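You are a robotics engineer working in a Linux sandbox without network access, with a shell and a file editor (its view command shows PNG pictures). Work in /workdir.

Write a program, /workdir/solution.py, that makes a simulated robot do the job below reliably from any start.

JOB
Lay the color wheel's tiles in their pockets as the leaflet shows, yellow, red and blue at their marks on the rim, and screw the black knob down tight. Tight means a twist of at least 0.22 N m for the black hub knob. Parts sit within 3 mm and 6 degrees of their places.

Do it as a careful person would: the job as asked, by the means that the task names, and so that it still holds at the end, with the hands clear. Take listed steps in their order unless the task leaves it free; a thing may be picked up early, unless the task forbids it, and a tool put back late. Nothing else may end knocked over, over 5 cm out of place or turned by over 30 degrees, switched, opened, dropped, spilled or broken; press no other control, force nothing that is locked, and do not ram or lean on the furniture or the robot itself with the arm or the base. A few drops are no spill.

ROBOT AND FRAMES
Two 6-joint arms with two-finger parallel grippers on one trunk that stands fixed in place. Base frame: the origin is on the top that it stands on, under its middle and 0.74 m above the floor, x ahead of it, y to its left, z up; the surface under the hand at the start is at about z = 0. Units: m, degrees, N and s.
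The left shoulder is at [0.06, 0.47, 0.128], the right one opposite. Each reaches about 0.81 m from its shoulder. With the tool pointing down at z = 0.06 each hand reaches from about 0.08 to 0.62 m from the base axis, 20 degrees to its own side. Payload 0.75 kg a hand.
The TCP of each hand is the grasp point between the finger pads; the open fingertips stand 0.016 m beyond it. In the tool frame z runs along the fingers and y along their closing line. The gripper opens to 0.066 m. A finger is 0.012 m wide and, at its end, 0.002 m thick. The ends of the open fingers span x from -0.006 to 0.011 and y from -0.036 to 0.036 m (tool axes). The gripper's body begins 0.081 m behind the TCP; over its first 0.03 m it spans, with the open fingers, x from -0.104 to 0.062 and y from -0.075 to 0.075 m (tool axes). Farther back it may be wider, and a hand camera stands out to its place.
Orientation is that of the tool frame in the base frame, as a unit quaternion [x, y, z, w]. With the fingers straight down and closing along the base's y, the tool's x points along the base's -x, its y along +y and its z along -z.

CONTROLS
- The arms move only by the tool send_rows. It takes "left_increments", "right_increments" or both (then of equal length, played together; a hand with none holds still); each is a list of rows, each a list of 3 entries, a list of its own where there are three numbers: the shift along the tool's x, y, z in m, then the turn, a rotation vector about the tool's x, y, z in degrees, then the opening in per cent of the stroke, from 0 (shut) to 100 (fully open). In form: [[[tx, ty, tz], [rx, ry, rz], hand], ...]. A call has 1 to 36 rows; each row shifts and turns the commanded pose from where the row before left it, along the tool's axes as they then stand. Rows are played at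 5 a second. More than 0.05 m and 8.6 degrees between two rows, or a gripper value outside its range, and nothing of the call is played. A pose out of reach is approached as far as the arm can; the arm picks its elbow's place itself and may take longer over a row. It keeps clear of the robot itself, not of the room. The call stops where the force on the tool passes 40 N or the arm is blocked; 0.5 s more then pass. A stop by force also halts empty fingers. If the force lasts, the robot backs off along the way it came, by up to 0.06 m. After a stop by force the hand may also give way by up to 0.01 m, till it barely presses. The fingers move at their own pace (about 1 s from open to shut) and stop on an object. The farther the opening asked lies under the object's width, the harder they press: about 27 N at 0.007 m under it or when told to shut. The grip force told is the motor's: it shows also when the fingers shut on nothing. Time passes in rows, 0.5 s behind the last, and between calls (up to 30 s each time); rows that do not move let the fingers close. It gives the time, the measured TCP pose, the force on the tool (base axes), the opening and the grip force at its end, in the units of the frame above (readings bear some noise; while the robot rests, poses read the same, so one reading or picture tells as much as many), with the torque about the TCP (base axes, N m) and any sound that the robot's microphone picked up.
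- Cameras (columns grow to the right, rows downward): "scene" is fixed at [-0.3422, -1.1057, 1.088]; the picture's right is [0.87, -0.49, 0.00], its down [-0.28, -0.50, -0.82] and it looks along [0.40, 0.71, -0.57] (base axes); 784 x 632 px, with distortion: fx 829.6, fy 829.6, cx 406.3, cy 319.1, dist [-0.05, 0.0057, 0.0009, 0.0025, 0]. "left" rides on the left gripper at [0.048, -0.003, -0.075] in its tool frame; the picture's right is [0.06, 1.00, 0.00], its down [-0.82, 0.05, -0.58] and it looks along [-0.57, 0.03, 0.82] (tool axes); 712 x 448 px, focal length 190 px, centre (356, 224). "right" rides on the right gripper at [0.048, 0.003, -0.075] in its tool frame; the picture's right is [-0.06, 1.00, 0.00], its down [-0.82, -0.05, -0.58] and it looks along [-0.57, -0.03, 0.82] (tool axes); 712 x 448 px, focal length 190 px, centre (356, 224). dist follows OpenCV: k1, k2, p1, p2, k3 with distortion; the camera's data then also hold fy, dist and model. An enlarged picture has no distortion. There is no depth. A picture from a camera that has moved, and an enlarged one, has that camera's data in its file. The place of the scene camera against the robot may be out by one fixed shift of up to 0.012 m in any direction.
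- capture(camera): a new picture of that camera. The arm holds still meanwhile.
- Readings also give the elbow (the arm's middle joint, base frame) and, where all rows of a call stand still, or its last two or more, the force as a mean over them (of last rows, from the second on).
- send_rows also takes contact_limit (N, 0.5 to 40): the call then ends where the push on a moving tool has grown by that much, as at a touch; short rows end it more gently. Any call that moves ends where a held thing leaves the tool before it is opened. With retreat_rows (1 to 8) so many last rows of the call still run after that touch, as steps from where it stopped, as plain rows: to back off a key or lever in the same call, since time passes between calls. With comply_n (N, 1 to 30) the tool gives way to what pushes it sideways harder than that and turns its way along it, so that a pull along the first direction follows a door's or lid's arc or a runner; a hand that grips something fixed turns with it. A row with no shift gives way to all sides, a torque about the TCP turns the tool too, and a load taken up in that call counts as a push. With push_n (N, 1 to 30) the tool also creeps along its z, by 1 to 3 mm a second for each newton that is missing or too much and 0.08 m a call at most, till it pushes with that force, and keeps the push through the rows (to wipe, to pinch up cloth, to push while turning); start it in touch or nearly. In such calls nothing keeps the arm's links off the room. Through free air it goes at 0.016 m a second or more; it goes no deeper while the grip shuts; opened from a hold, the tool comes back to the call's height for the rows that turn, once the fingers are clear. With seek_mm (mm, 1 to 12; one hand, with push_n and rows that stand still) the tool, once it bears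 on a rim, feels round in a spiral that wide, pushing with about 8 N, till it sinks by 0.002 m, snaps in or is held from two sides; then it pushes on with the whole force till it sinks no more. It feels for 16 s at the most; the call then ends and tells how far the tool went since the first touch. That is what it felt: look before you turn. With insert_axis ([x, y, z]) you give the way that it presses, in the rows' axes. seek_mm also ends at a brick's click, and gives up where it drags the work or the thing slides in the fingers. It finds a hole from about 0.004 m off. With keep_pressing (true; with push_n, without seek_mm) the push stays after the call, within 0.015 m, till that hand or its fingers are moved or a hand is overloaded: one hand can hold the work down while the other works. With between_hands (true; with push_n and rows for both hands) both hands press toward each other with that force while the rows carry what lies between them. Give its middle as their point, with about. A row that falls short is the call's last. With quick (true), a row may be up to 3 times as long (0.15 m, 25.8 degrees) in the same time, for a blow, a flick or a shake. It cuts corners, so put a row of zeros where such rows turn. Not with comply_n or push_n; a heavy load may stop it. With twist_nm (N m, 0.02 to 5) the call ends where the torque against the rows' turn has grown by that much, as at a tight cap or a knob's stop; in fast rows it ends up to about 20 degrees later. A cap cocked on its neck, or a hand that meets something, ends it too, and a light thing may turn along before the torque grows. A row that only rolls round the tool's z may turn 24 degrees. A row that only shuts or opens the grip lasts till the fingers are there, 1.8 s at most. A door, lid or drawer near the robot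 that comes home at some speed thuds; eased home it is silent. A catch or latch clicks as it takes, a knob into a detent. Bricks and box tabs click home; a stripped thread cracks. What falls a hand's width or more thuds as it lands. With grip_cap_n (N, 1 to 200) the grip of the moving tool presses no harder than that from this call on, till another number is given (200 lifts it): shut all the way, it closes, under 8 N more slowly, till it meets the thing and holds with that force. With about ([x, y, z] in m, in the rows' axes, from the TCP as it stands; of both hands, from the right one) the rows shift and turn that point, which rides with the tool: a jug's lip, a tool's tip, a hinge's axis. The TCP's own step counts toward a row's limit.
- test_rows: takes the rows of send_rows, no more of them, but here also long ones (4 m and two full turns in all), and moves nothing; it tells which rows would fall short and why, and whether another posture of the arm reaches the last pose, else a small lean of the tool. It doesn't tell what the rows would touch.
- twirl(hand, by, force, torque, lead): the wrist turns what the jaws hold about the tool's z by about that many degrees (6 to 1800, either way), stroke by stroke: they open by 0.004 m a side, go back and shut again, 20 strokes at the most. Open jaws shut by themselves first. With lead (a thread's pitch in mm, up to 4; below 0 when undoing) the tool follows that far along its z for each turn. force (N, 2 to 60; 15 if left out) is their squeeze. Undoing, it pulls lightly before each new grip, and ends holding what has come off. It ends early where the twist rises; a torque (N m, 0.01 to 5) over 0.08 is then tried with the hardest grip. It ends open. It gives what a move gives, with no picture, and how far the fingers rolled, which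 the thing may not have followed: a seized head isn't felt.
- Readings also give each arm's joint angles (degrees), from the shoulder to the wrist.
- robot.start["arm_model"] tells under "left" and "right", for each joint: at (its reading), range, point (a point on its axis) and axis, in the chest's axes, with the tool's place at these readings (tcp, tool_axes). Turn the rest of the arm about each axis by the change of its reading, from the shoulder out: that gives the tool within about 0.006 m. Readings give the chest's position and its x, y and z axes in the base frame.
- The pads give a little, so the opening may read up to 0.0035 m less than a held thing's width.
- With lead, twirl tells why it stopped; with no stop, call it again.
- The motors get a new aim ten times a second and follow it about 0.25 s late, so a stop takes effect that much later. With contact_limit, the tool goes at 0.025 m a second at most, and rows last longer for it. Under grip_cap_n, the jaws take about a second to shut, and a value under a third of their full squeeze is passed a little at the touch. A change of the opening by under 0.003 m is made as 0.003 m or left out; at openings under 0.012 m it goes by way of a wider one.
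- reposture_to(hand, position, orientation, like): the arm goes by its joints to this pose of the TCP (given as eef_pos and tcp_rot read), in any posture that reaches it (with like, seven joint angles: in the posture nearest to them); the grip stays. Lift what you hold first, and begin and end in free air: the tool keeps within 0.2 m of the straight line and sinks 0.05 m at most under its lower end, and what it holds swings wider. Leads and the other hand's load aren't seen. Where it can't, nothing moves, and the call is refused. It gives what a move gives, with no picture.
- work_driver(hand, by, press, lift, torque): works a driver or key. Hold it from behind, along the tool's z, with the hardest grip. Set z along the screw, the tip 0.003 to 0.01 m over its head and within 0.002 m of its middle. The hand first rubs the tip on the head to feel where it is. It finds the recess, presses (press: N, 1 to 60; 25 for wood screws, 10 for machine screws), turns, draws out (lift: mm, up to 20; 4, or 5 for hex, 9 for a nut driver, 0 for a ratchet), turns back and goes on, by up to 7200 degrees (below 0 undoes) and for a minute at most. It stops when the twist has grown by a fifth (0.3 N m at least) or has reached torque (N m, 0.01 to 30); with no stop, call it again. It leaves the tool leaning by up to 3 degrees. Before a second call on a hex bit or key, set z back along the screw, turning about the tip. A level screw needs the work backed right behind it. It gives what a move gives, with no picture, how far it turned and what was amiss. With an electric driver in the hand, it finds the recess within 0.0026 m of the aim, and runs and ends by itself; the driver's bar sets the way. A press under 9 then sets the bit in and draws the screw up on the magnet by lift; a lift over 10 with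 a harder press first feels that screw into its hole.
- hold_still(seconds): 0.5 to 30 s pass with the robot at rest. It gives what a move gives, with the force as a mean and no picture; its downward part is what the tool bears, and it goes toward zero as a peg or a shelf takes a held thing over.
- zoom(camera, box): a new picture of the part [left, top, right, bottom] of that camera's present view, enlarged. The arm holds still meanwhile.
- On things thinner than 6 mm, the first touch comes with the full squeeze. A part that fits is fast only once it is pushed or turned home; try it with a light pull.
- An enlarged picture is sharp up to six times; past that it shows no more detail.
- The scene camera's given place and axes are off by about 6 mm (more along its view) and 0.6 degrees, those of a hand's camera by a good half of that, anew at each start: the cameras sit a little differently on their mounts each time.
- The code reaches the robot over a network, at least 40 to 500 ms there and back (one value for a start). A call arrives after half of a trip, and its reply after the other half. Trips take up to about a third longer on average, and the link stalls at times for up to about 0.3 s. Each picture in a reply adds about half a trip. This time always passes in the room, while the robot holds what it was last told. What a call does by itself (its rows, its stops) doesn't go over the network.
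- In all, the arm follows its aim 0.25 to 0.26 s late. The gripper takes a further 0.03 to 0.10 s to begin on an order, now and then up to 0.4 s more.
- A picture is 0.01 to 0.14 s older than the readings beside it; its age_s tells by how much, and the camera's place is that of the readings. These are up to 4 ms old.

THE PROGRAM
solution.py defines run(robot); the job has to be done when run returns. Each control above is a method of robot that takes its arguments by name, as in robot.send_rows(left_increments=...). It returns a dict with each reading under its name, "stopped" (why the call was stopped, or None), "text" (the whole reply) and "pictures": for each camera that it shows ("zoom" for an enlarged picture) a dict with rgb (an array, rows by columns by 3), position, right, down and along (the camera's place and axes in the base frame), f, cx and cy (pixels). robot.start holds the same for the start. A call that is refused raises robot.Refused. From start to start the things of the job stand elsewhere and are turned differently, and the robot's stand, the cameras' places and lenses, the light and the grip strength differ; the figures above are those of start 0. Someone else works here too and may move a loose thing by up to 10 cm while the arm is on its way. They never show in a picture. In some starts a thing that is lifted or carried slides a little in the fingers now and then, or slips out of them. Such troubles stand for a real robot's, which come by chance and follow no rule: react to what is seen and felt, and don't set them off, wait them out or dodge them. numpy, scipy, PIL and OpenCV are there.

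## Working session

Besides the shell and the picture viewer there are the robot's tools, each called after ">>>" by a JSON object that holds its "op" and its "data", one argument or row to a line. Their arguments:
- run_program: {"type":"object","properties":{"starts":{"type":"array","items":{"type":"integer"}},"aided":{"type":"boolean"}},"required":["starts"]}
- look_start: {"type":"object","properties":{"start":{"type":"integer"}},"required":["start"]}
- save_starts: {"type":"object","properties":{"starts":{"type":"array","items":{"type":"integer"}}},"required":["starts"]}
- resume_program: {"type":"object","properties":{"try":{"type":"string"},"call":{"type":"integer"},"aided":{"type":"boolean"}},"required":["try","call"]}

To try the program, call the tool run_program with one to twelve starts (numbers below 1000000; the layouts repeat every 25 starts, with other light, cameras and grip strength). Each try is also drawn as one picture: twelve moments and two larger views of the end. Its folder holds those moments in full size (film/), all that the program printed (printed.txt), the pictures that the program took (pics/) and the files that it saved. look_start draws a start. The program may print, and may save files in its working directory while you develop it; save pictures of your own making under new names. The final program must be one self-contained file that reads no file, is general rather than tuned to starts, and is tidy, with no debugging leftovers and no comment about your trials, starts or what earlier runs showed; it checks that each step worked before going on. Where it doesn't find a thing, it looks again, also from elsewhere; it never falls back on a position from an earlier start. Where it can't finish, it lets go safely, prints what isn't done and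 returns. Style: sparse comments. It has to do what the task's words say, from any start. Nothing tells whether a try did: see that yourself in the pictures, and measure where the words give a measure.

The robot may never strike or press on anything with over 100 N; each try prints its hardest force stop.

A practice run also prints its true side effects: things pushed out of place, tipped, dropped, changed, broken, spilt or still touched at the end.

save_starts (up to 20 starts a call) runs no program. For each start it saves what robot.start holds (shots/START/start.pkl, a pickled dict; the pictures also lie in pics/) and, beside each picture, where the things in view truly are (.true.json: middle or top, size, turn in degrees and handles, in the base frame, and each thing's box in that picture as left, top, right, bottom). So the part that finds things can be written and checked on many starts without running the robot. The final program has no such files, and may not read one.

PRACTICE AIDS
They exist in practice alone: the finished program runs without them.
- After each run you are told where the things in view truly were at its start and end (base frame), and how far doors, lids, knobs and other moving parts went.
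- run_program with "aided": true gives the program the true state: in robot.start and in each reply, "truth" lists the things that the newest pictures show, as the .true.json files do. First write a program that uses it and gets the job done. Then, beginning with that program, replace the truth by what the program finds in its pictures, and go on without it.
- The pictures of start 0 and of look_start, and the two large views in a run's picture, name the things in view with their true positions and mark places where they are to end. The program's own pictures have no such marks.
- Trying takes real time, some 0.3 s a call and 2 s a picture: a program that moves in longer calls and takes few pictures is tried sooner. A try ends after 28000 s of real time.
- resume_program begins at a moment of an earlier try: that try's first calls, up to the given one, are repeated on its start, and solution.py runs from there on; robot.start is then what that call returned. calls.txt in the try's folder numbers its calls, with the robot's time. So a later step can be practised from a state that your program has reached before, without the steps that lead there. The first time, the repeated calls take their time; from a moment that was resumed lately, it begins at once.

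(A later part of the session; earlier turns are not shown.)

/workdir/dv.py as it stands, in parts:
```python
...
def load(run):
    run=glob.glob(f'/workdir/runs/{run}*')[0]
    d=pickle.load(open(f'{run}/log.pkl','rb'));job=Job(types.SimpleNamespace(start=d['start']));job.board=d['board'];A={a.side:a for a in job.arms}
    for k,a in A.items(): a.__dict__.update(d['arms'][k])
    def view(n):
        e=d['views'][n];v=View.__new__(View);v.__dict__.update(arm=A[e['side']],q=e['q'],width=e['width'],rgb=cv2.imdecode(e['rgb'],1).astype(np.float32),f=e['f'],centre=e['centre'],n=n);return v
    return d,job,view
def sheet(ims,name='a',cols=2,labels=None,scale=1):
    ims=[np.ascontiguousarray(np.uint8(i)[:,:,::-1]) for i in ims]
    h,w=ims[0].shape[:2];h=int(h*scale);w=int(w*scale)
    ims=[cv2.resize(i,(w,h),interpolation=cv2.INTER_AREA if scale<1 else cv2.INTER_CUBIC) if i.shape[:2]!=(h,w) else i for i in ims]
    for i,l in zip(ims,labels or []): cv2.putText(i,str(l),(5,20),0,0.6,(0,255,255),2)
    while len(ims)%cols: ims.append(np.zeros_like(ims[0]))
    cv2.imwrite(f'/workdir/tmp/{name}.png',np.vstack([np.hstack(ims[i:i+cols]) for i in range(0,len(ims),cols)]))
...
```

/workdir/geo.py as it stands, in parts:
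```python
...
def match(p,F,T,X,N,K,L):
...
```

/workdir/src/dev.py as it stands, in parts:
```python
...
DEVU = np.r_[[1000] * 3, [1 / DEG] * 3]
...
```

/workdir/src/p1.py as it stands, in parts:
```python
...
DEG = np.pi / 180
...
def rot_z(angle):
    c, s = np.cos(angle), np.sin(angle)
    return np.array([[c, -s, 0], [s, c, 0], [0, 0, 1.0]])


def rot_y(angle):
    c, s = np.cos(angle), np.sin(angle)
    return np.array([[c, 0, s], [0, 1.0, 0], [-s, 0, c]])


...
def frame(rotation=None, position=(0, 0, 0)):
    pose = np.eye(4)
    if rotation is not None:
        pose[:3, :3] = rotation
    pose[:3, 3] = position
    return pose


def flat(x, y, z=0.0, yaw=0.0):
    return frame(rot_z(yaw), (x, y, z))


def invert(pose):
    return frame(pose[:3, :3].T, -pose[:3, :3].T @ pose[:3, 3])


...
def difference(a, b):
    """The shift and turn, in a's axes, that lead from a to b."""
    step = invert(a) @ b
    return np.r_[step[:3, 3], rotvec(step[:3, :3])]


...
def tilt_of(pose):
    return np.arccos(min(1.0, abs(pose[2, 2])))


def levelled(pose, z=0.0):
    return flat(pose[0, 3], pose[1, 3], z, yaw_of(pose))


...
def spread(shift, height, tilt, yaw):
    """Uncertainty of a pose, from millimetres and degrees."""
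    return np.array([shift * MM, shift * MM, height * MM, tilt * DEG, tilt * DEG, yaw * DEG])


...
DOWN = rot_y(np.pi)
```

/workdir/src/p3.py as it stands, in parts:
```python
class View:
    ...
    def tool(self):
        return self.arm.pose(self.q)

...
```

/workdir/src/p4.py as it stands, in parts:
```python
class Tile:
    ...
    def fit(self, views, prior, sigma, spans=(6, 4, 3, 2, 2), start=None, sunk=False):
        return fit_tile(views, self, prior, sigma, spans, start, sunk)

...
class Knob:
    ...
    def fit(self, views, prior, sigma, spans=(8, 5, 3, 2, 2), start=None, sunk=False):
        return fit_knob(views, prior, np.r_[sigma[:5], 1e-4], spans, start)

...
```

```bash
cd /workdir && f() { grep -v '^##\|^\.\.\.' runs/015_start$1/printed.txt | grep -m1 -A$3 "^$2" | sed -e 's/  */ /g' -e 's/\[ /[/g' | cut -c1-200; echo; }; f 3 'dark red' 9; f 10 'bright green' 9; f 13 'dark purple' 9; f 3 'light yellow' 10;  grep -m3 -A1 'out of reach' runs/015_start3/printed.txt | cut -c1-330; grep -m1 'blocked' runs/015_start3/printed.txt | cut -c1-330; grep -m1 -B14 -A2 '^!!.*force' runs/015_start13/printed.txt | sed -e 's/  */ /g' | cut -c1-260
```

```text
dark red tile left 1.3 turn 0 tilt 12 [594.2 421.8 0.0] None
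 pick 44 1.00 68 [0.5 0.3 0.7 0.0 0.0 -0.0] [8.4 4.1 -43.5 -0.5 -0.3 0.3]
 pick 45 1.00 57 [-0.1 0.1 -0.4 -0.0 0.0 -0.2] [4.6 1.2 -17.8 -0.5 -0.1 -0.3]
 pick 46 1.00 58 [0.1 -0.1 0.2 -0.0 0.0 -0.0] [5.5 0.2 -19.1 -0.0 0.1 0.1]
 pick 47 1.00 58 [-0.1 0.1 -0.0 -0.0 0.0 0.0] [5.4 0.2 -19.4 -0.0 0.1 0.1]
 pick 48 1.00 58 [-0.0 -0.1 0.0 -0.0 0.0 0.0] [5.1 0.7 -19.0 -0.1 0.1 0.1]
 pick 49 1.00 58 [-0.1 -0.0 -0.1 -0.0 0.0 0.0] [6.6 -0.8 -21.0 0.2 0.3 0.2]
 pick 50 1.00 58 [-0.1 -0.0 0.2 -0.0 0.0 -0.1] [5.1 -0.2 -19.9 0.2 0.0 0.1]
 pick 51 1.00 58 [-0.1 0.1 -0.1 -0.0 0.0 0.1] [3.7 1.8 -17.1 -0.3 -0.1 0.1]
Trying again: the hand did not settle on the dark red tile

bright green tile left 2.4 turn 0 tilt 24 [374.2 -62.0 0.0] None
 pick 183 1.00 53 [-1.3 0.7 1.3 -0.0 -0.0 -0.1] [-19.2 -6.9 -41.9 0.1 0.2 0.4]
 pick 184 1.00 51 [0.1 -0.1 -0.0 -0.0 -0.0 -0.0] [-6.1 -1.2 -16.5 0.0 -0.0 -0.0]
 pick 185 0.98 53 [-0.2 0.2 0.2 -0.0 0.0 -0.1] [-10.6 -0.8 -22.4 -0.2 -0.3 -0.6]
 pick 186 1.00 52 [0.2 -0.1 -0.4 0.0 -0.0 0.2] [-6.8 -1.2 -18.6 0.2 0.2 0.1]
 pick 187 1.00 53 [0.2 0.2 -0.1 -0.0 -0.0 -0.0] [-8.3 -0.3 -19.0 -0.0 -0.2 0.2]
 pick 188 1.00 50 [-0.4 0.1 0.3 0.0 0.0 0.0] [-6.8 0.1 -18.6 0.0 0.4 0.4]
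 pick 189 0.98 51 [-0.1 -0.5 -0.1 -0.0 0.0 -0.2] [-7.0 1.4 -16.0 -0.5 0.1 -0.2]
 pick 190 1.00 52 [0.1 0.3 0.1 0.0 -0.0 0.1] [-6.9 0.8 -17.0 -0.2 0.3 -0.2]
Trying again: the hand did not settle on the bright green tile

dark purple tile right 3.1 turn 0 tilt 0 [571.4 -197.6 0.0] [172.0 -64.0]
 pick 114 1.00 76 [-0.4 -1.0 0.8 -0.0 0.1 0.4] [1.9 2.7 -56.9 0.8 -0.0 0.4]
 pick 115 0.98 61 [-0.0 0.2 0.4 -0.0 0.1 0.1] [0.4 2.3 -17.3 0.1 -0.0 0.2]
 pick 116 0.98 55 [-0.1 -0.1 -0.4 -0.0 0.1 -0.1] [0.8 2.1 2.7 -0.1 0.0 0.0]
 pick 117 1.00 55 [0.2 0.1 0.3 -0.0 0.1 -0.0] [0.8 1.9 2.6 -0.5 -0.0 -0.0]
 pick 118 0.96 55 [0.2 -0.1 0.0 -0.0 0.1 0.1] [0.9 1.9 2.6 -0.4 -0.1 0.0]
 pick 119 0.98 56 [-0.2 -0.9 -0.3 -0.0 0.1 0.0] [0.9 1.8 2.6 -0.2 -0.1 0.0]
 pick 120 1.00 56 [-0.0 -0.1 0.1 -0.0 0.1 0.0] [0.3 0.7 2.7 -0.1 -0.4 0.0]
 pick 121 1.00 56 [-0.0 0.4 0.1 0.0 0.0 -0.0] [0.2 0.7 2.6 -0.2 -0.1 -0.1]
Trying again: the hand did not settle on the dark purple tile

light yellow tile left 0.8 turn -75 tilt 0 [220.5 510.8 0.0] None
 pick 258 1.00 39 [0.0 0.6 0.2 0.0 0.0 0.0] [0.1 -1.4 -48.4 -0.1 -0.0 0.3]
!! None 1010.6 [-0.2, -0.2, 3.8] 0.0304
 pick 259 1.00 39 [0.4 0.0 -0.1 0.0 0.0 -0.0] [-1.0 -2.4 -33.0 0.0 -0.4 -0.1]
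 pick 260 1.00 32 [-0.2 -0.2 0.0 0.0 0.0 0.1] [-0.1 -1.6 -10.9 -0.2 -0.2 -0.4]
 pick 261 1.00 33 [-0.1 0.3 0.2 0.0 0.0 -0.2] [0.3 -0.0 -9.7 -0.6 -0.0 -0.4]
 pick 262 1.00 33 [-0.1 -0.1 0.1 0.0 0.0 0.0] [0.3 0.0 -9.1 -0.6 -0.0 -0.2]
 pick 263 1.00 33 [0.3 0.1 -0.0 0.0 0.0 -0.1] [0.1 0.8 -8.7 -0.9 -0.1 -0.3]
 pick 264 1.00 32 [-0.0 -0.3 -0.1 0.0 0.0 0.1] [-0.0 1.7 -7.2 -1.1 -0.1 -0.2]
 pick 265 1.00 32 [0.2 0.1 0.0 0.0 0.0 0.1] [-0.1 2.2 -6.3 -1.1 -0.1 -0.1]
Trying again: the hand did not settle on the light yellow tile

## 1010.6 left hand out of reach, approached as far as the arm can row 3 (row 3: the arm would meet the robot's body; short by 0.006 m and 0.0 degrees)
## 1010.6 left joints allow a turn about the tool's z of [270.0, -70.0]
--
## 1037.0 left hand out of reach, approached as far as the arm can row 3 (row 3: the arm would meet the robot's body; short by 0.007 m and 0.0 degrees)
## 1037.0 left joints allow a turn about the tool's z of [270.0, -70.0]
--
## 1064.5 left hand out of reach, approached as far as the arm can row 4 (row 4: the arm would meet the robot's body; short by 0.006 m and 0.0 degrees)
## 1064.5 left joints allow a turn about the tool's z of [270.0, -70.0]
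!! stopped in row 13 (left hand): the arm was blocked (arm near the robot's body); the commanded pose is now the measured one 1206.0 [-3.3, -0.1, -3.1] 0.03
## 1821.0 left joints allow a turn about the tool's z of [20.0, -320.0]
## 1821.0 stops so far 1
!! None 1823.5 [1.5, -1.2, 2.3] 0.066
## 1823.5 left hand out of reach, approached as far as the arm can row 3 (row 3: joint 6 at its end (1 is at the shoulder); short by 0.029 m and 5.0 degrees)
## 1823.5 left joints allow a turn about the tool's z of [0.0, -280.0]
## 1823.5 stops so far 1
!! None 1825.1 [0.3, -1.7, 2.4] 0.066
## 1825.1 left hand out of reach, approached as far as the arm can row 1 (row 1: joint 6 at its end (1 is at the shoulder); short by 0.016 m and 8.0 degrees)
## 1825.1 left joints allow a turn about the tool's z of [0.0, -280.0]
## 1825.1 stops so far 1
!! None 1826.7 [1.1, -1.8, 0.7] 0.066
## 1826.7 left hand out of reach, approached as far as the arm can row 4 (row 4: the arm would meet the robot's body; short by 0.006 m and 7.0 degrees)
## 1826.7 left joints allow a turn about the tool's z of [10.0, 0.0]
## 1826.7 stops so far 1
!! stopped in row 13 (left hand): the force on the tool passed its limit at 40 N (the readings are from after the stop); the commanded pose is now the measured one 1831.1 [0.2, -2.2, 3.7] 0.0656
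## 1831.1 left joints allow a turn about the tool's z of [50.0, -300.0]
## 1831.1 stops so far 2, the hardest at 40 N
```

```bash
cd /workdir && grep -v '^## .*\(joints allow\|stops so far\)\|^\.\.\.\|^ pick\|^!! None' runs/015_start13/printed.txt | awk '/^light yellow/{f=1} f' | sed -e 's/  */ /g' -e 's/out of reach, approached as far as the arm can//' -e 's/(the readings.*//' | cut -c1-150 | head -40; grep -h -A18 -m1 '^dark orange' runs/015_start3/printed.txt | sed -e 's/  */ /g' -e 's/\[ /[/g' | cut -c1-200 | tail -n +5 | head -12; grep -h -A14 -m1 '^dark red' runs/015_start7/printed.txt | sed -e 's/  */ /g' -e 's/\[ /[/g' | cut -c1-200 | tail -n +5
```

```text
light yellow tile left 0.7 turn -60 tilt 0 [224.8 488.8 0.0] None
## 1482.7 left hand  row 2 (row 2: the arm would meet the robot's body; short by 0.007 m and 0.0 degrees)
Trying again: the hand did not settle on the light yellow tile
 search 446
light yellow tile left 0.7 turn -60 tilt 0 [222.5 489.7 0.0] None
## 1507.2 left hand  row 3 (row 3: the arm would meet the robot's body; short by 0.006 m and 0.0 degrees)
Trying again: the hand did not settle on the light yellow tile
 search 456
light yellow tile left 0.7 turn -60 tilt 0 [222.4 489.8 0.0] None
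## 1532.7 left hand  row 4 (row 4: the arm would meet the robot's body; short by 0.006 m and 0.0 degrees)
Trying again: the hand did not settle on the light yellow tile
 search 466
light yellow tile left 0.7 turn -60 tilt 0 [222.4 489.7 0.0] None
## 1564.2 left hand  row 9 (row 9: the arm would meet the robot's body; short by 0.008 m and 1.0 degrees)
## 1583.8 left hand  row 7 (row 7: the arm would meet the robot's body; short by 0.006 m and 1.0 degrees)
Trying again: the hand did not settle on the light yellow tile
 search 476
light yellow tile left 0.7 turn -60 tilt 0 [222.3 489.5 0.0] None
Trying again: the hand did not settle on the light yellow tile
 search 486
light yellow tile left 0.7 turn -60 tilt 0 [222.4 489.4 0.0] None
!! stopped in row 11 (left hand): the arm was blocked (arm near the robot's body); the commanded pose is now the measured one 1640.9 [0.7, 0.3, -2.0] 
## 1640.9 stopped in row 11 (left hand) the arm was blocked (arm near the robot's body); the commanded pose is now the measured one
## 1642.3 left hand  row 1 (row 1: the arm would meet the robot's body; short by 0.021 m and 2.0 degrees)
## 1645.5 left hand  row 10 (row 10: the arm would meet the robot's body; short by 0.003 m and 1.0 degrees)
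Trying again: the hand did not settle on the light yellow tile
 search 496
light yellow tile left 0.7 turn -60 tilt 0 [222.4 489.2 0.0] None
## 1665.6 left hand  row 12 (row 12: the arm would meet the robot's body; short by 0.006 m and 2.0 degrees)
Trying again: the hand did not settle on the light yellow tile
 search 506
light yellow tile left 0.7 turn -60 tilt 0 [222.3 489.1 0.0] None
## 1710.1 left hand  row 16 (row 16: the arm would meet the robot's body; short by 0.007 m and 2.0 degrees)
## 1735.6 left hand  row 3 (row 3: joint 5 at its end (1 is at the shoulder); short by 0.003 m and 1.0 degrees)
Trying again: the light yellow tile is not where it was
GAVE UP the light yellow tile could not be put in its place
light green tile left 0.0 turn 0 tilt 0 [228.0 353.4 0.0] None
## 1740.8 left hand  row 2 (row 2: joint 5 at its end (1 is at the shoulder); short by 0.031 m and 8.0 degrees)
Trying again: the light green tile is not where it was
## 1746.1 left hand  row 2 (row 2: joint 5 at its end (1 is at the shoulder); short by 0.008 m and 5.0 degrees)
 pick 128 1.00 62 [-0.1 0.1 0.3 -0.0 0.1 -0.1] [-0.5 0.8 -18.8 0.1 0.0 0.1]
## 557.7 left joints allow a turn about the tool's z of [180.0, -170.0]
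 pick 129 0.98 55 [0.0 0.2 0.1 -0.0 0.1 0.0] [-0.1 0.7 0.5 0.1 -0.1 -0.1]
## 559.9 left joints allow a turn about the tool's z of [180.0, -170.0]
 width 0.0104 32.7
## 565.0 left joints allow a turn about the tool's z of [160.0, -180.0]
 set 130 1.00 54 [0.0 0.0 0.3 0.5 0.8 0.1] | 0.91 225 [-0.3 -0.1 0.2 0.0] | [-0.8 1.8 39.3 0.7 1.1 0.1] 2.0 h 39.0
## 567.5 left joints allow a turn about the tool's z of [160.0, -180.0]
 set 131 0.70 57 [-2.1 -0.2 1.2 -0.9 -1.4 0.9] | 0.90 211 [0.2 0.0 0.2 -0.0] | [-3.1 -0.1 9.9 -0.9 -1.3 1.2] 3.8 h 8.7
## 569.3 left joints allow a turn about the tool's z of [160.0, -180.0]
 set 132 0.81 57 [0.3 1.5 -0.8 -2.9 -3.1 -0.8] | 0.91 217 [-0.2 -0.2 0.1 -0.0] | [-0.4 2.2 10.0 -3.0 -2.9 -0.6] 2.1 h 10.8
## 571.2 left joints allow a turn about the tool's z of [160.0, -180.0]
 pick 35 1.00 62 [-0.1 0.2 0.3 -0.0 0.0 -0.0] [0.4 0.5 -20.5 0.2 -0.1 0.0]
## 173.6 left joints allow a turn about the tool's z of [80.0, -260.0]
 pick 36 0.98 55 [-0.4 0.1 -0.2 -0.0 0.0 0.0] [0.2 0.6 0.0 0.2 -0.1 0.0]
## 175.4 left joints allow a turn about the tool's z of [80.0, -260.0]
 width 0.0105 33.1
## 180.5 left joints allow a turn about the tool's z of [110.0, -240.0]
 set 37 0.98 54 [-0.2 0.0 2.4 0.4 1.1 -0.0] | 0.83 224 [-0.5 0.3 -0.2 -0.0] | [0.9 -0.6 39.5 0.2 1.1 -0.3] 0.9 h 37.1
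## 182.6 left joints allow a turn about the tool's z of [110.0, -240.0]
 set 38 0.82 56 [-1.9 0.9 -1.4 -4.5 -2.3 0.3] | 0.87 202 [0.3 -0.1 -0.3 -0.0] | [-2.3 2.5 7.2 -4.5 -2.4 0.3] 3.5 h 8.5
## 184.1 left joints allow a turn about the tool's z of [110.0, -230.0]
 set 39 0.81 57 [-0.0 0.2 0.6 -1.2 -1.1 -0.3] | 0.85 218 [-0.1 -0.0 -0.1 -0.0] | [-0.6 2.6 10.3 -1.1 -1.4 -0.2] 2.6 h 9.7
```

```bash
cd /workdir && for s in 3 7 10 13; do grep -v '^##' runs/015_start$s/printed.txt | awk -v s=$s '/ tile (left|right)/{name=$1" "$2; first=""} /^ set /{if(first=="")first=$2; last=$2} /did not go down|slipped/{print s, name, first, last}'; done | tr '\n' ';'
cat > e1.py <<'E'
from dv import *
import sys
ims=[];lab=[]
for a in sys.argv[1:]:
    r,ns=a.split(':');d,job,view=load(r)
    for n in ns.split(','):
        ims.append(view(int(n)).rgb[110:240,235:475]);lab.append(r[9:]+':'+n)
sheet(ims,cols=3,labels=lab,scale=2.2)
E
python e1.py 015_start3:130,131,133 015_start7:37,38,40
```

```text
3 dark orange 130 145;7 dark red 37 52;7 dark orange 101 116;7 bright orange 189 204;7 light blue 225 240;7 light red 261 276;7 light purple 306 321;7 light orange 335 350;7 light orange 383 383;10 dark yellow 55 70;10 dark orange 107 122;10 bright blue 136 151;10 light blue 310 325;10 light blue 331 346;10 light red 362 377;10 light purple 407 422;10 light orange 437 452;13 bright red 216 231;13 bright purple 280 295;13 bright orange 318 333;13 light red  333;
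```

View /workdir/tmp/a.png

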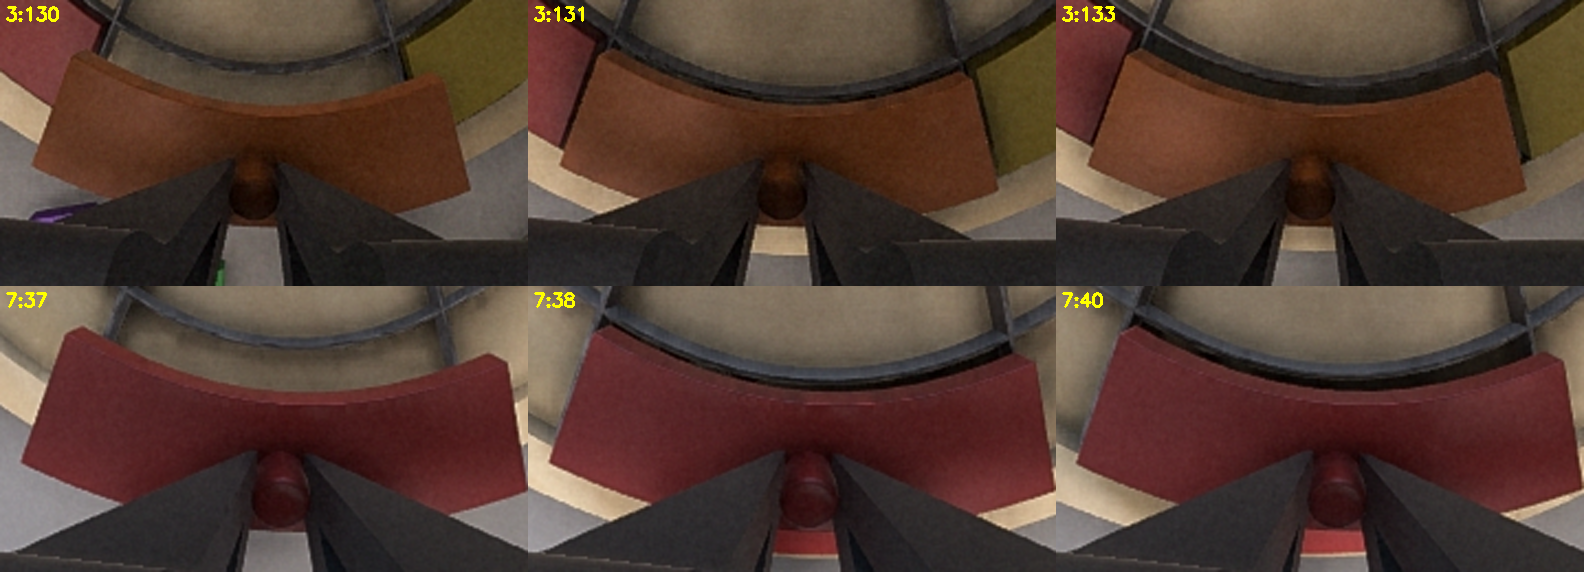

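```bash
cd /workdir && cat > bench.py <<'E'
from dv import *
import re
def sequences(run):
    out=[];cur=None
    for l in open(glob.glob(f'/workdir/runs/{run}*')[0]+'/printed.txt'):
        m=re.match(r'(\w+ \w+ tile|knob) (left|right) \S+ turn (\S+) tilt (\S+) \[(.*?)\] (.*)',l)
        if m: cur=dict(name=m[1],turn=float(m[3]),tilt=float(m[4]),relay=m[6]!='None',pick=[],set=[],seat=[],lines=[]);out.append(cur)
        m=re.match(r' (pick|set|seat) (\d+) ',l)
        if m and cur: cur[m[1]].append(int(m[2]));cur['lines'].append(l)
    return out
def grasp_of(part,turn,tilt):
    x,z=part.grip_point
    return frame(rot_z(turn*DEG)@DOWN@rot_y(tilt*DEG),(0,0,z-.01+abs(tilt)*1e-4))@flat(-x,0,-.01)
if __name__=='__main__':
    cases=[]
    for run in ('015_start3','015_start7','015_start10','015_start13'):
        d,job,view=load(run)
        for s in sequences(run):
            if len(s['set'])<2 or s['name']=='knob': continue
            t=next(t for t in job.tiles if t.name==s['name']);v=view(s['set'][0]);vp=view(s['pick'][-1])
            tilt=min((s['tilt'],-s['tilt']),key=lambda a:tilt_of(vp.tool@invert(grasp_of(t,s['turn'],a))))
            pose=t.fit([vp],levelled(vp.tool@invert(grasp_of(t,s['turn'],tilt))),spread(3,1,.2,3),(8,5,3,2,2)).pose
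            held=invert(vp.tool)@pose;held[1,3]=0
            cases.append((run,s['name'],s['turn'],s['pick'][-1],s['set'],s['seat'],held,s['relay']))
    pickle.dump(cases,open('tmp/cases.pkl','wb'));print(len(cases))
E
python bench.py; cat > b2.py <<'E'
from dv import *
cases=pickle.load(open('tmp/cases.pkl','rb'));R={};A=[];B=[]
for run,name,turn,pk,st,seat,held,relay in cases:
    if run not in R:R[run]=load(run)
    d,job,view=R[run];t=next(t for t in job.tiles if t.name==name)
    v=view(st[0]);f=t.fit([v],v.tool@held,spread(2,1.5,1.5,3),(8,5,3,2,2));a=difference(v.tool@held,f.pose)*DEVU;h1=invert(v.tool)@f.pose
    v=view(st[1]);g=t.fit([v],v.tool@held,spread(2,1.5,1.5,3),(8,5,3,2,2));b=difference(v.tool@h1,g.pose)*DEVU
    A.append(a);B.append(b)
    if min(f.share,g.share)<.85 or np.abs(b).max()>1.3 or np.abs(a).max()>2.2: print(run[9:],name[:-5],int(turn),st[0],'%.2f %d'%(f.share,f.tried),a,'%.2f'%g.share,b)
np.set_printoptions(precision=2);print(np.median(A,0),np.std(A,0),np.std(B,0))
E
python b2.py | sed -e 's/  */ /g'
```

```text
81
3 dark red 0 70 0.98 55 [ 0.7 -0.1 -0.1 0.2 -0.1 0.3] 0.88 [-0.3 0.2 -0.2 0.2 -1.7 -0.5]
3 dark yellow 0 101 1.00 53 [-0.0 0.2 0.1 -0.1 0.6 0.1] 0.79 [-1.5 -0.0 -2.5 0.2 -2.5 0.0]
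3 dark orange 0 130 1.00 54 [0.0 0.0 0.3 0.5 0.9 0.1] 0.79 [-2.2 0.2 1.2 -2.3 -3.1 -0.0]
3 bright red 0 169 0.75 36 [0.2 0.1 2.0 0.5 0.3 0.2] 1.00 [-0.2 0.1 -0.1 0.2 0.5 -0.1]
3 bright yellow 0 181 1.00 38 [ 0.1 -0.0 0.7 -0.1 0.1 -0.1] 0.95 [-0.7 -0.0 -4.3 -0.3 -2.0 0.1]
3 bright green 0 189 0.74 38 [ 1.1 -0.4 0.6 -0.7 -0.4 1.7] 0.90 [-0.7 0.4 -2.7 1.9 -0.3 -1.8]
3 bright green 0 195 1.00 38 [-0.5 -0.2 1.6 -0.3 0.2 -0.2] 0.93 [-1.2 -0.1 -3.4 -0.8 -0.3 0.0]
3 bright purple 90 203 1.00 33 [ 0.1 -0.5 3.3 0.7 -0.1 2.1] 0.88 [-0.3 -1.0 1.4 0.6 0.1 -0.3]
3 bright orange 0 229 1.00 39 [ 1.0 0.1 3.0 -0.2 1.0 0.0] 0.97 [-0.1 -0.1 -0.2 0.6 -0.6 0.3]
3 bright orange 0 235 1.00 37 [ 0.1 0.1 2.9 -0.1 0.2 0.9] 0.95 [-1.0 -0.2 -5.2 0.3 -0.5 0.1]
3 light blue -45 242 1.00 20 [ 0.4 -1.4 2.2 0.7 -0.3 -1.2] 0.95 [-0.2 0.1 -0.0 -0.0 -0.1 -0.8]
3 light red 135 251 1.00 15 [-0.8 -0.2 0.8 0.0 0.2 -0.8] 0.94 [ 1.5 -1.4 -0.8 0.4 -0.0 0.7]
7 dark blue 0 24 0.98 56 [ 0.6 -0.1 0.0 0.1 0.7 0.3] 0.64 [-0.5 0.3 -0.5 0.0 -3.5 -1.4]
7 dark red 0 37 0.98 54 [-0.2 0.0 2.5 0.4 1.0 -0.0] 0.79 [-1.8 0.8 -1.9 -3.4 -2.1 0.2]
7 dark yellow 0 65 0.98 53 [ 0.9 -0.0 -0.1 -0.5 -0.8 4.7] 0.73 [-1.1 0.2 -1.1 1.3 -0.8 -1.5]
7 dark purple -30 86 1.00 53 [-0.1 -0.0 -0.5 -0.5 -0.2 -7.8] 1.00 [-0.0 -0.0 0.2 0.0 -0.5 -0.1]
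7 dark purple 0 93 1.00 54 [-0.3 -0.1 0.0 0.6 0.3 -5.8] 0.78 [-0.9 -0.3 -0.9 -0.4 -1.8 1.7]
7 dark orange 0 101 0.98 55 [ 1.0 0.1 1.2 -0.0 0.1 -0.2] 0.88 [-1.8 1.6 1.5 -2.8 -2.7 -0.3]
7 bright blue 150 129 0.71 31 [ 2.1 -1.6 -0.2 -0.9 0.6 -8.3] 0.68 [-0.1 0.3 0.9 0.9 -0.7 0.2]
7 bright red 0 136 1.00 37 [ 0.3 -0.0 0.4 0.1 -0.3 0.1] 0.90 [-1.4 0.2 -3.7 -0.6 -0.6 0.3]
7 bright yellow 0 144 1.00 38 [ 0.7 -0.0 1.1 -0.1 0.7 -0.1] 0.92 [-0.9 0.2 -3.8 -0.9 -2.0 0.3]
7 bright green 0 152 1.00 37 [ 0.6 -0.1 1.3 -0.4 0.4 -2.1] 0.76 [-0.5 -0.4 -1.4 -0.1 -1.2 1.6]
7 bright green 0 158 0.97 37 [ 0.5 0.1 1.2 -0.1 0.2 0.1] 0.90 [-1.1 0.3 -3.9 0.3 -1.2 -0.2]
7 bright purple -75 165 0.81 32 [-0.1 0.2 0.9 -0.1 -0.1 -0.1] 1.00 [ 0.0 0.1 -0.0 -0.2 -0.0 -0.2]
7 bright orange 0 189 0.79 39 [ 0.3 0.6 -0.5 1.6 -1.3 -1.0] 0.83 [-0.8 -0.6 -1.9 -1.8 0.1 1.3]
7 light blue 0 218 0.63 19 [ 2.5 0.6 -0.5 -0.1 -0.1 -6.1] 0.89 [-0.2 -0.4 -0.6 0.1 -0.2 -2.6]
7 light blue 0 225 0.75 20 [-0.6 -0.7 1.2 0.3 0.7 -0.5] 0.81 [-0.2 0.2 -1.0 -0.3 -0.6 1.3]
7 light yellow -45 289 0.90 21 [ 0.2 -1.0 1.4 0.6 -0.3 0.2] 0.77 [-1.1 2.0 0.4 -0.6 -0.1 -0.5]
7 light purple 0 306 0.94 18 [ 0.2 0.1 1.5 0.2 0.8 -0.3] 0.79 [-0.6 -0.3 -0.6 -0.1 -0.4 0.0]
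7 light orange 0 335 1.00 21 [-2.4 1.1 -0.6 -0.2 -0.3 0.1] 0.95 [ 0.9 -0.9 2.2 0.5 1.0 -0.6]
10 dark red 0 41 0.98 56 [ 0.9 0.1 1.4 0.5 -0.1 0.0] 0.69 [-1.6 0.3 -0.9 -3.2 -2.6 0.4]
10 dark yellow -45 55 0.98 49 [ 0.2 -0.2 0.7 0.5 0.6 0.1] 0.90 [-1.5 -0.4 0.7 1.6 -4.1 -1.2]
10 dark green 0 83 1.00 54 [ 0.4 0.1 0.9 0.4 0.1 -0.0] 0.96 [-0.6 -0.0 0.5 -0.0 1.8 -0.1]
10 dark orange 0 107 1.00 54 [-0.3 0.0 1.5 -0.3 -0.7 -0.0] 0.84 [-1.1 -0.3 -1.0 -1.0 -1.2 1.4]
10 bright blue -150 136 1.00 30 [-0.3 -0.4 -0.8 0.4 -0.6 0.4] 0.91 [ 1.9 0.8 1.9 -0.8 2.1 -1.2]
10 bright red 0 164 0.95 37 [-0.0 0.1 -0.6 0.2 -0.6 0.1] 0.85 [-2.1 -0.2 -0.8 0.4 0.3 -0.6]
10 bright purple 0 267 0.90 39 [-1.5 -1.3 3.5 0.1 1.4 -0.5] 0.97 [ 1.4 1.2 -2.6 -0.0 -0.6 0.5]
10 bright orange 30 287 1.00 35 [ 0.9 0.6 0.8 0.4 0.6 -0.3] 0.94 [-1.0 -1.1 1.6 1.3 -0.4 0.1]
10 bright orange 0 300 0.97 39 [ 0.5 -0.1 -0.4 0.9 -0.7 0.2] 0.85 [-1.0 -0.1 -4.5 -1.2 -0.3 0.1]
10 light blue 0 310 0.89 19 [-0.1 0.4 1.2 -0.1 0.5 0.5] 0.75 [-0.4 -0.3 -2.3 0.2 -1.0 -0.3]
10 light red 15 362 1.00 19 [-0.1 0.4 0.9 0.3 0.4 1.4] 1.00 [-1.5 -0.9 -1.0 -0.1 -0.6 -0.3]
10 light yellow 0 390 0.95 21 [-0.4 -0.0 1.3 0.2 0.8 -0.3] 0.81 [-0.3 0.1 -0.7 -0.1 -0.4 -0.1]
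10 light purple 0 407 0.75 20 [ 0.1 -0.6 0.7 0.2 0.5 -3.1] 0.81 [-0.6 0.2 0.3 0.0 0.0 2.3]
10 light orange 0 437 0.79 19 [ 1.6 -0.1 -1.0 -0.1 -0.3 -0.1] 0.75 [-0.1 0.1 0.1 -0.1 -0.2 0.6]
13 dark blue 0 36 0.98 52 [ 1.8 -0.1 1.9 -0.0 1.1 -2.8] 0.98 [-0.1 0.1 -0.1 0.1 -0.3 -2.8]
13 dark yellow 0 86 0.71 55 [ 0.3 0.1 1.0 -0.7 -0.9 -0.1] 0.75 [-0.2 0.2 0.1 -1.6 0.3 0.5]
13 dark green 0 104 1.00 53 [-0.3 -0.1 0.0 -0.1 0.1 -0.3] 1.00 [-0.5 0.1 0.3 0.0 1.5 0.1]
13 dark orange 0 196 0.88 57 [-1.2 1.3 -0.9 -4.3 -2.9 -3.8] 0.77 [-0.4 -1.2 0.6 1.8 0.9 0.3]
13 bright blue 75 208 0.94 34 [ 0.0 -0.1 -1.3 -0.2 0.1 0.2] 0.94 [ 0.1 -0.2 1.4 -0.8 0.4 -0.4]
13 bright red 0 216 0.97 38 [ 0.8 0.1 -0.8 -0.0 -0.8 0.1] 0.87 [-1.4 0.0 -1.8 -1.0 -0.4 0.1]
13 bright yellow 0 245 0.97 38 [-0.8 -0.0 -0.6 -0.7 -1.0 -0.3] 0.90 [-1.0 0.3 -3.5 0.0 -1.2 0.1]
13 bright purple 0 280 0.67 39 [-0.3 -0.6 3.9 -0.4 -0.0 -2.1] 0.74 [-0.2 -0.1 -0.6 -1.4 0.2 -0.8]
13 bright orange 0 311 1.00 41 [ 0.1 0.0 -0.4 -0.5 0.6 -0.3] 1.00 [-0.2 0.1 0.1 0.3 -1.7 0.0]
13 bright orange 0 318 0.84 37 [ 0.2 -0.2 0.0 0.2 -0.8 0.2] 0.92 [-0.2 0.4 0.5 -0.4 -0.0 0.1]
[ 0.13 -0.00 0.45 0.01 0.22 -0.03] [0.77 0.43 1.09 0.61 0.77 1.81] [0.70 0.50 1.52 0.90 1.08 0.77]
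```

```bash
cd /workdir && cat > e1.py <<'E'
from dv import *
import sys
ims=[];lab=[]
for a in sys.argv[1:]:
    r,ns=a.split(':');d,job,view=load(r)
    for n in ns.split(','):
        ims.append(view(int(n)).rgb[120:240,265:445]);lab.append(r[9:]+':'+n)
sheet(ims,cols=4,labels=lab,scale=2.4)
E
python e1.py 015_start3:169,182,189,243,251 015_start7:25,129,190,218,226,290,307 015_start10:311,408,437 015_start13:280
```

```text
(no output)
```

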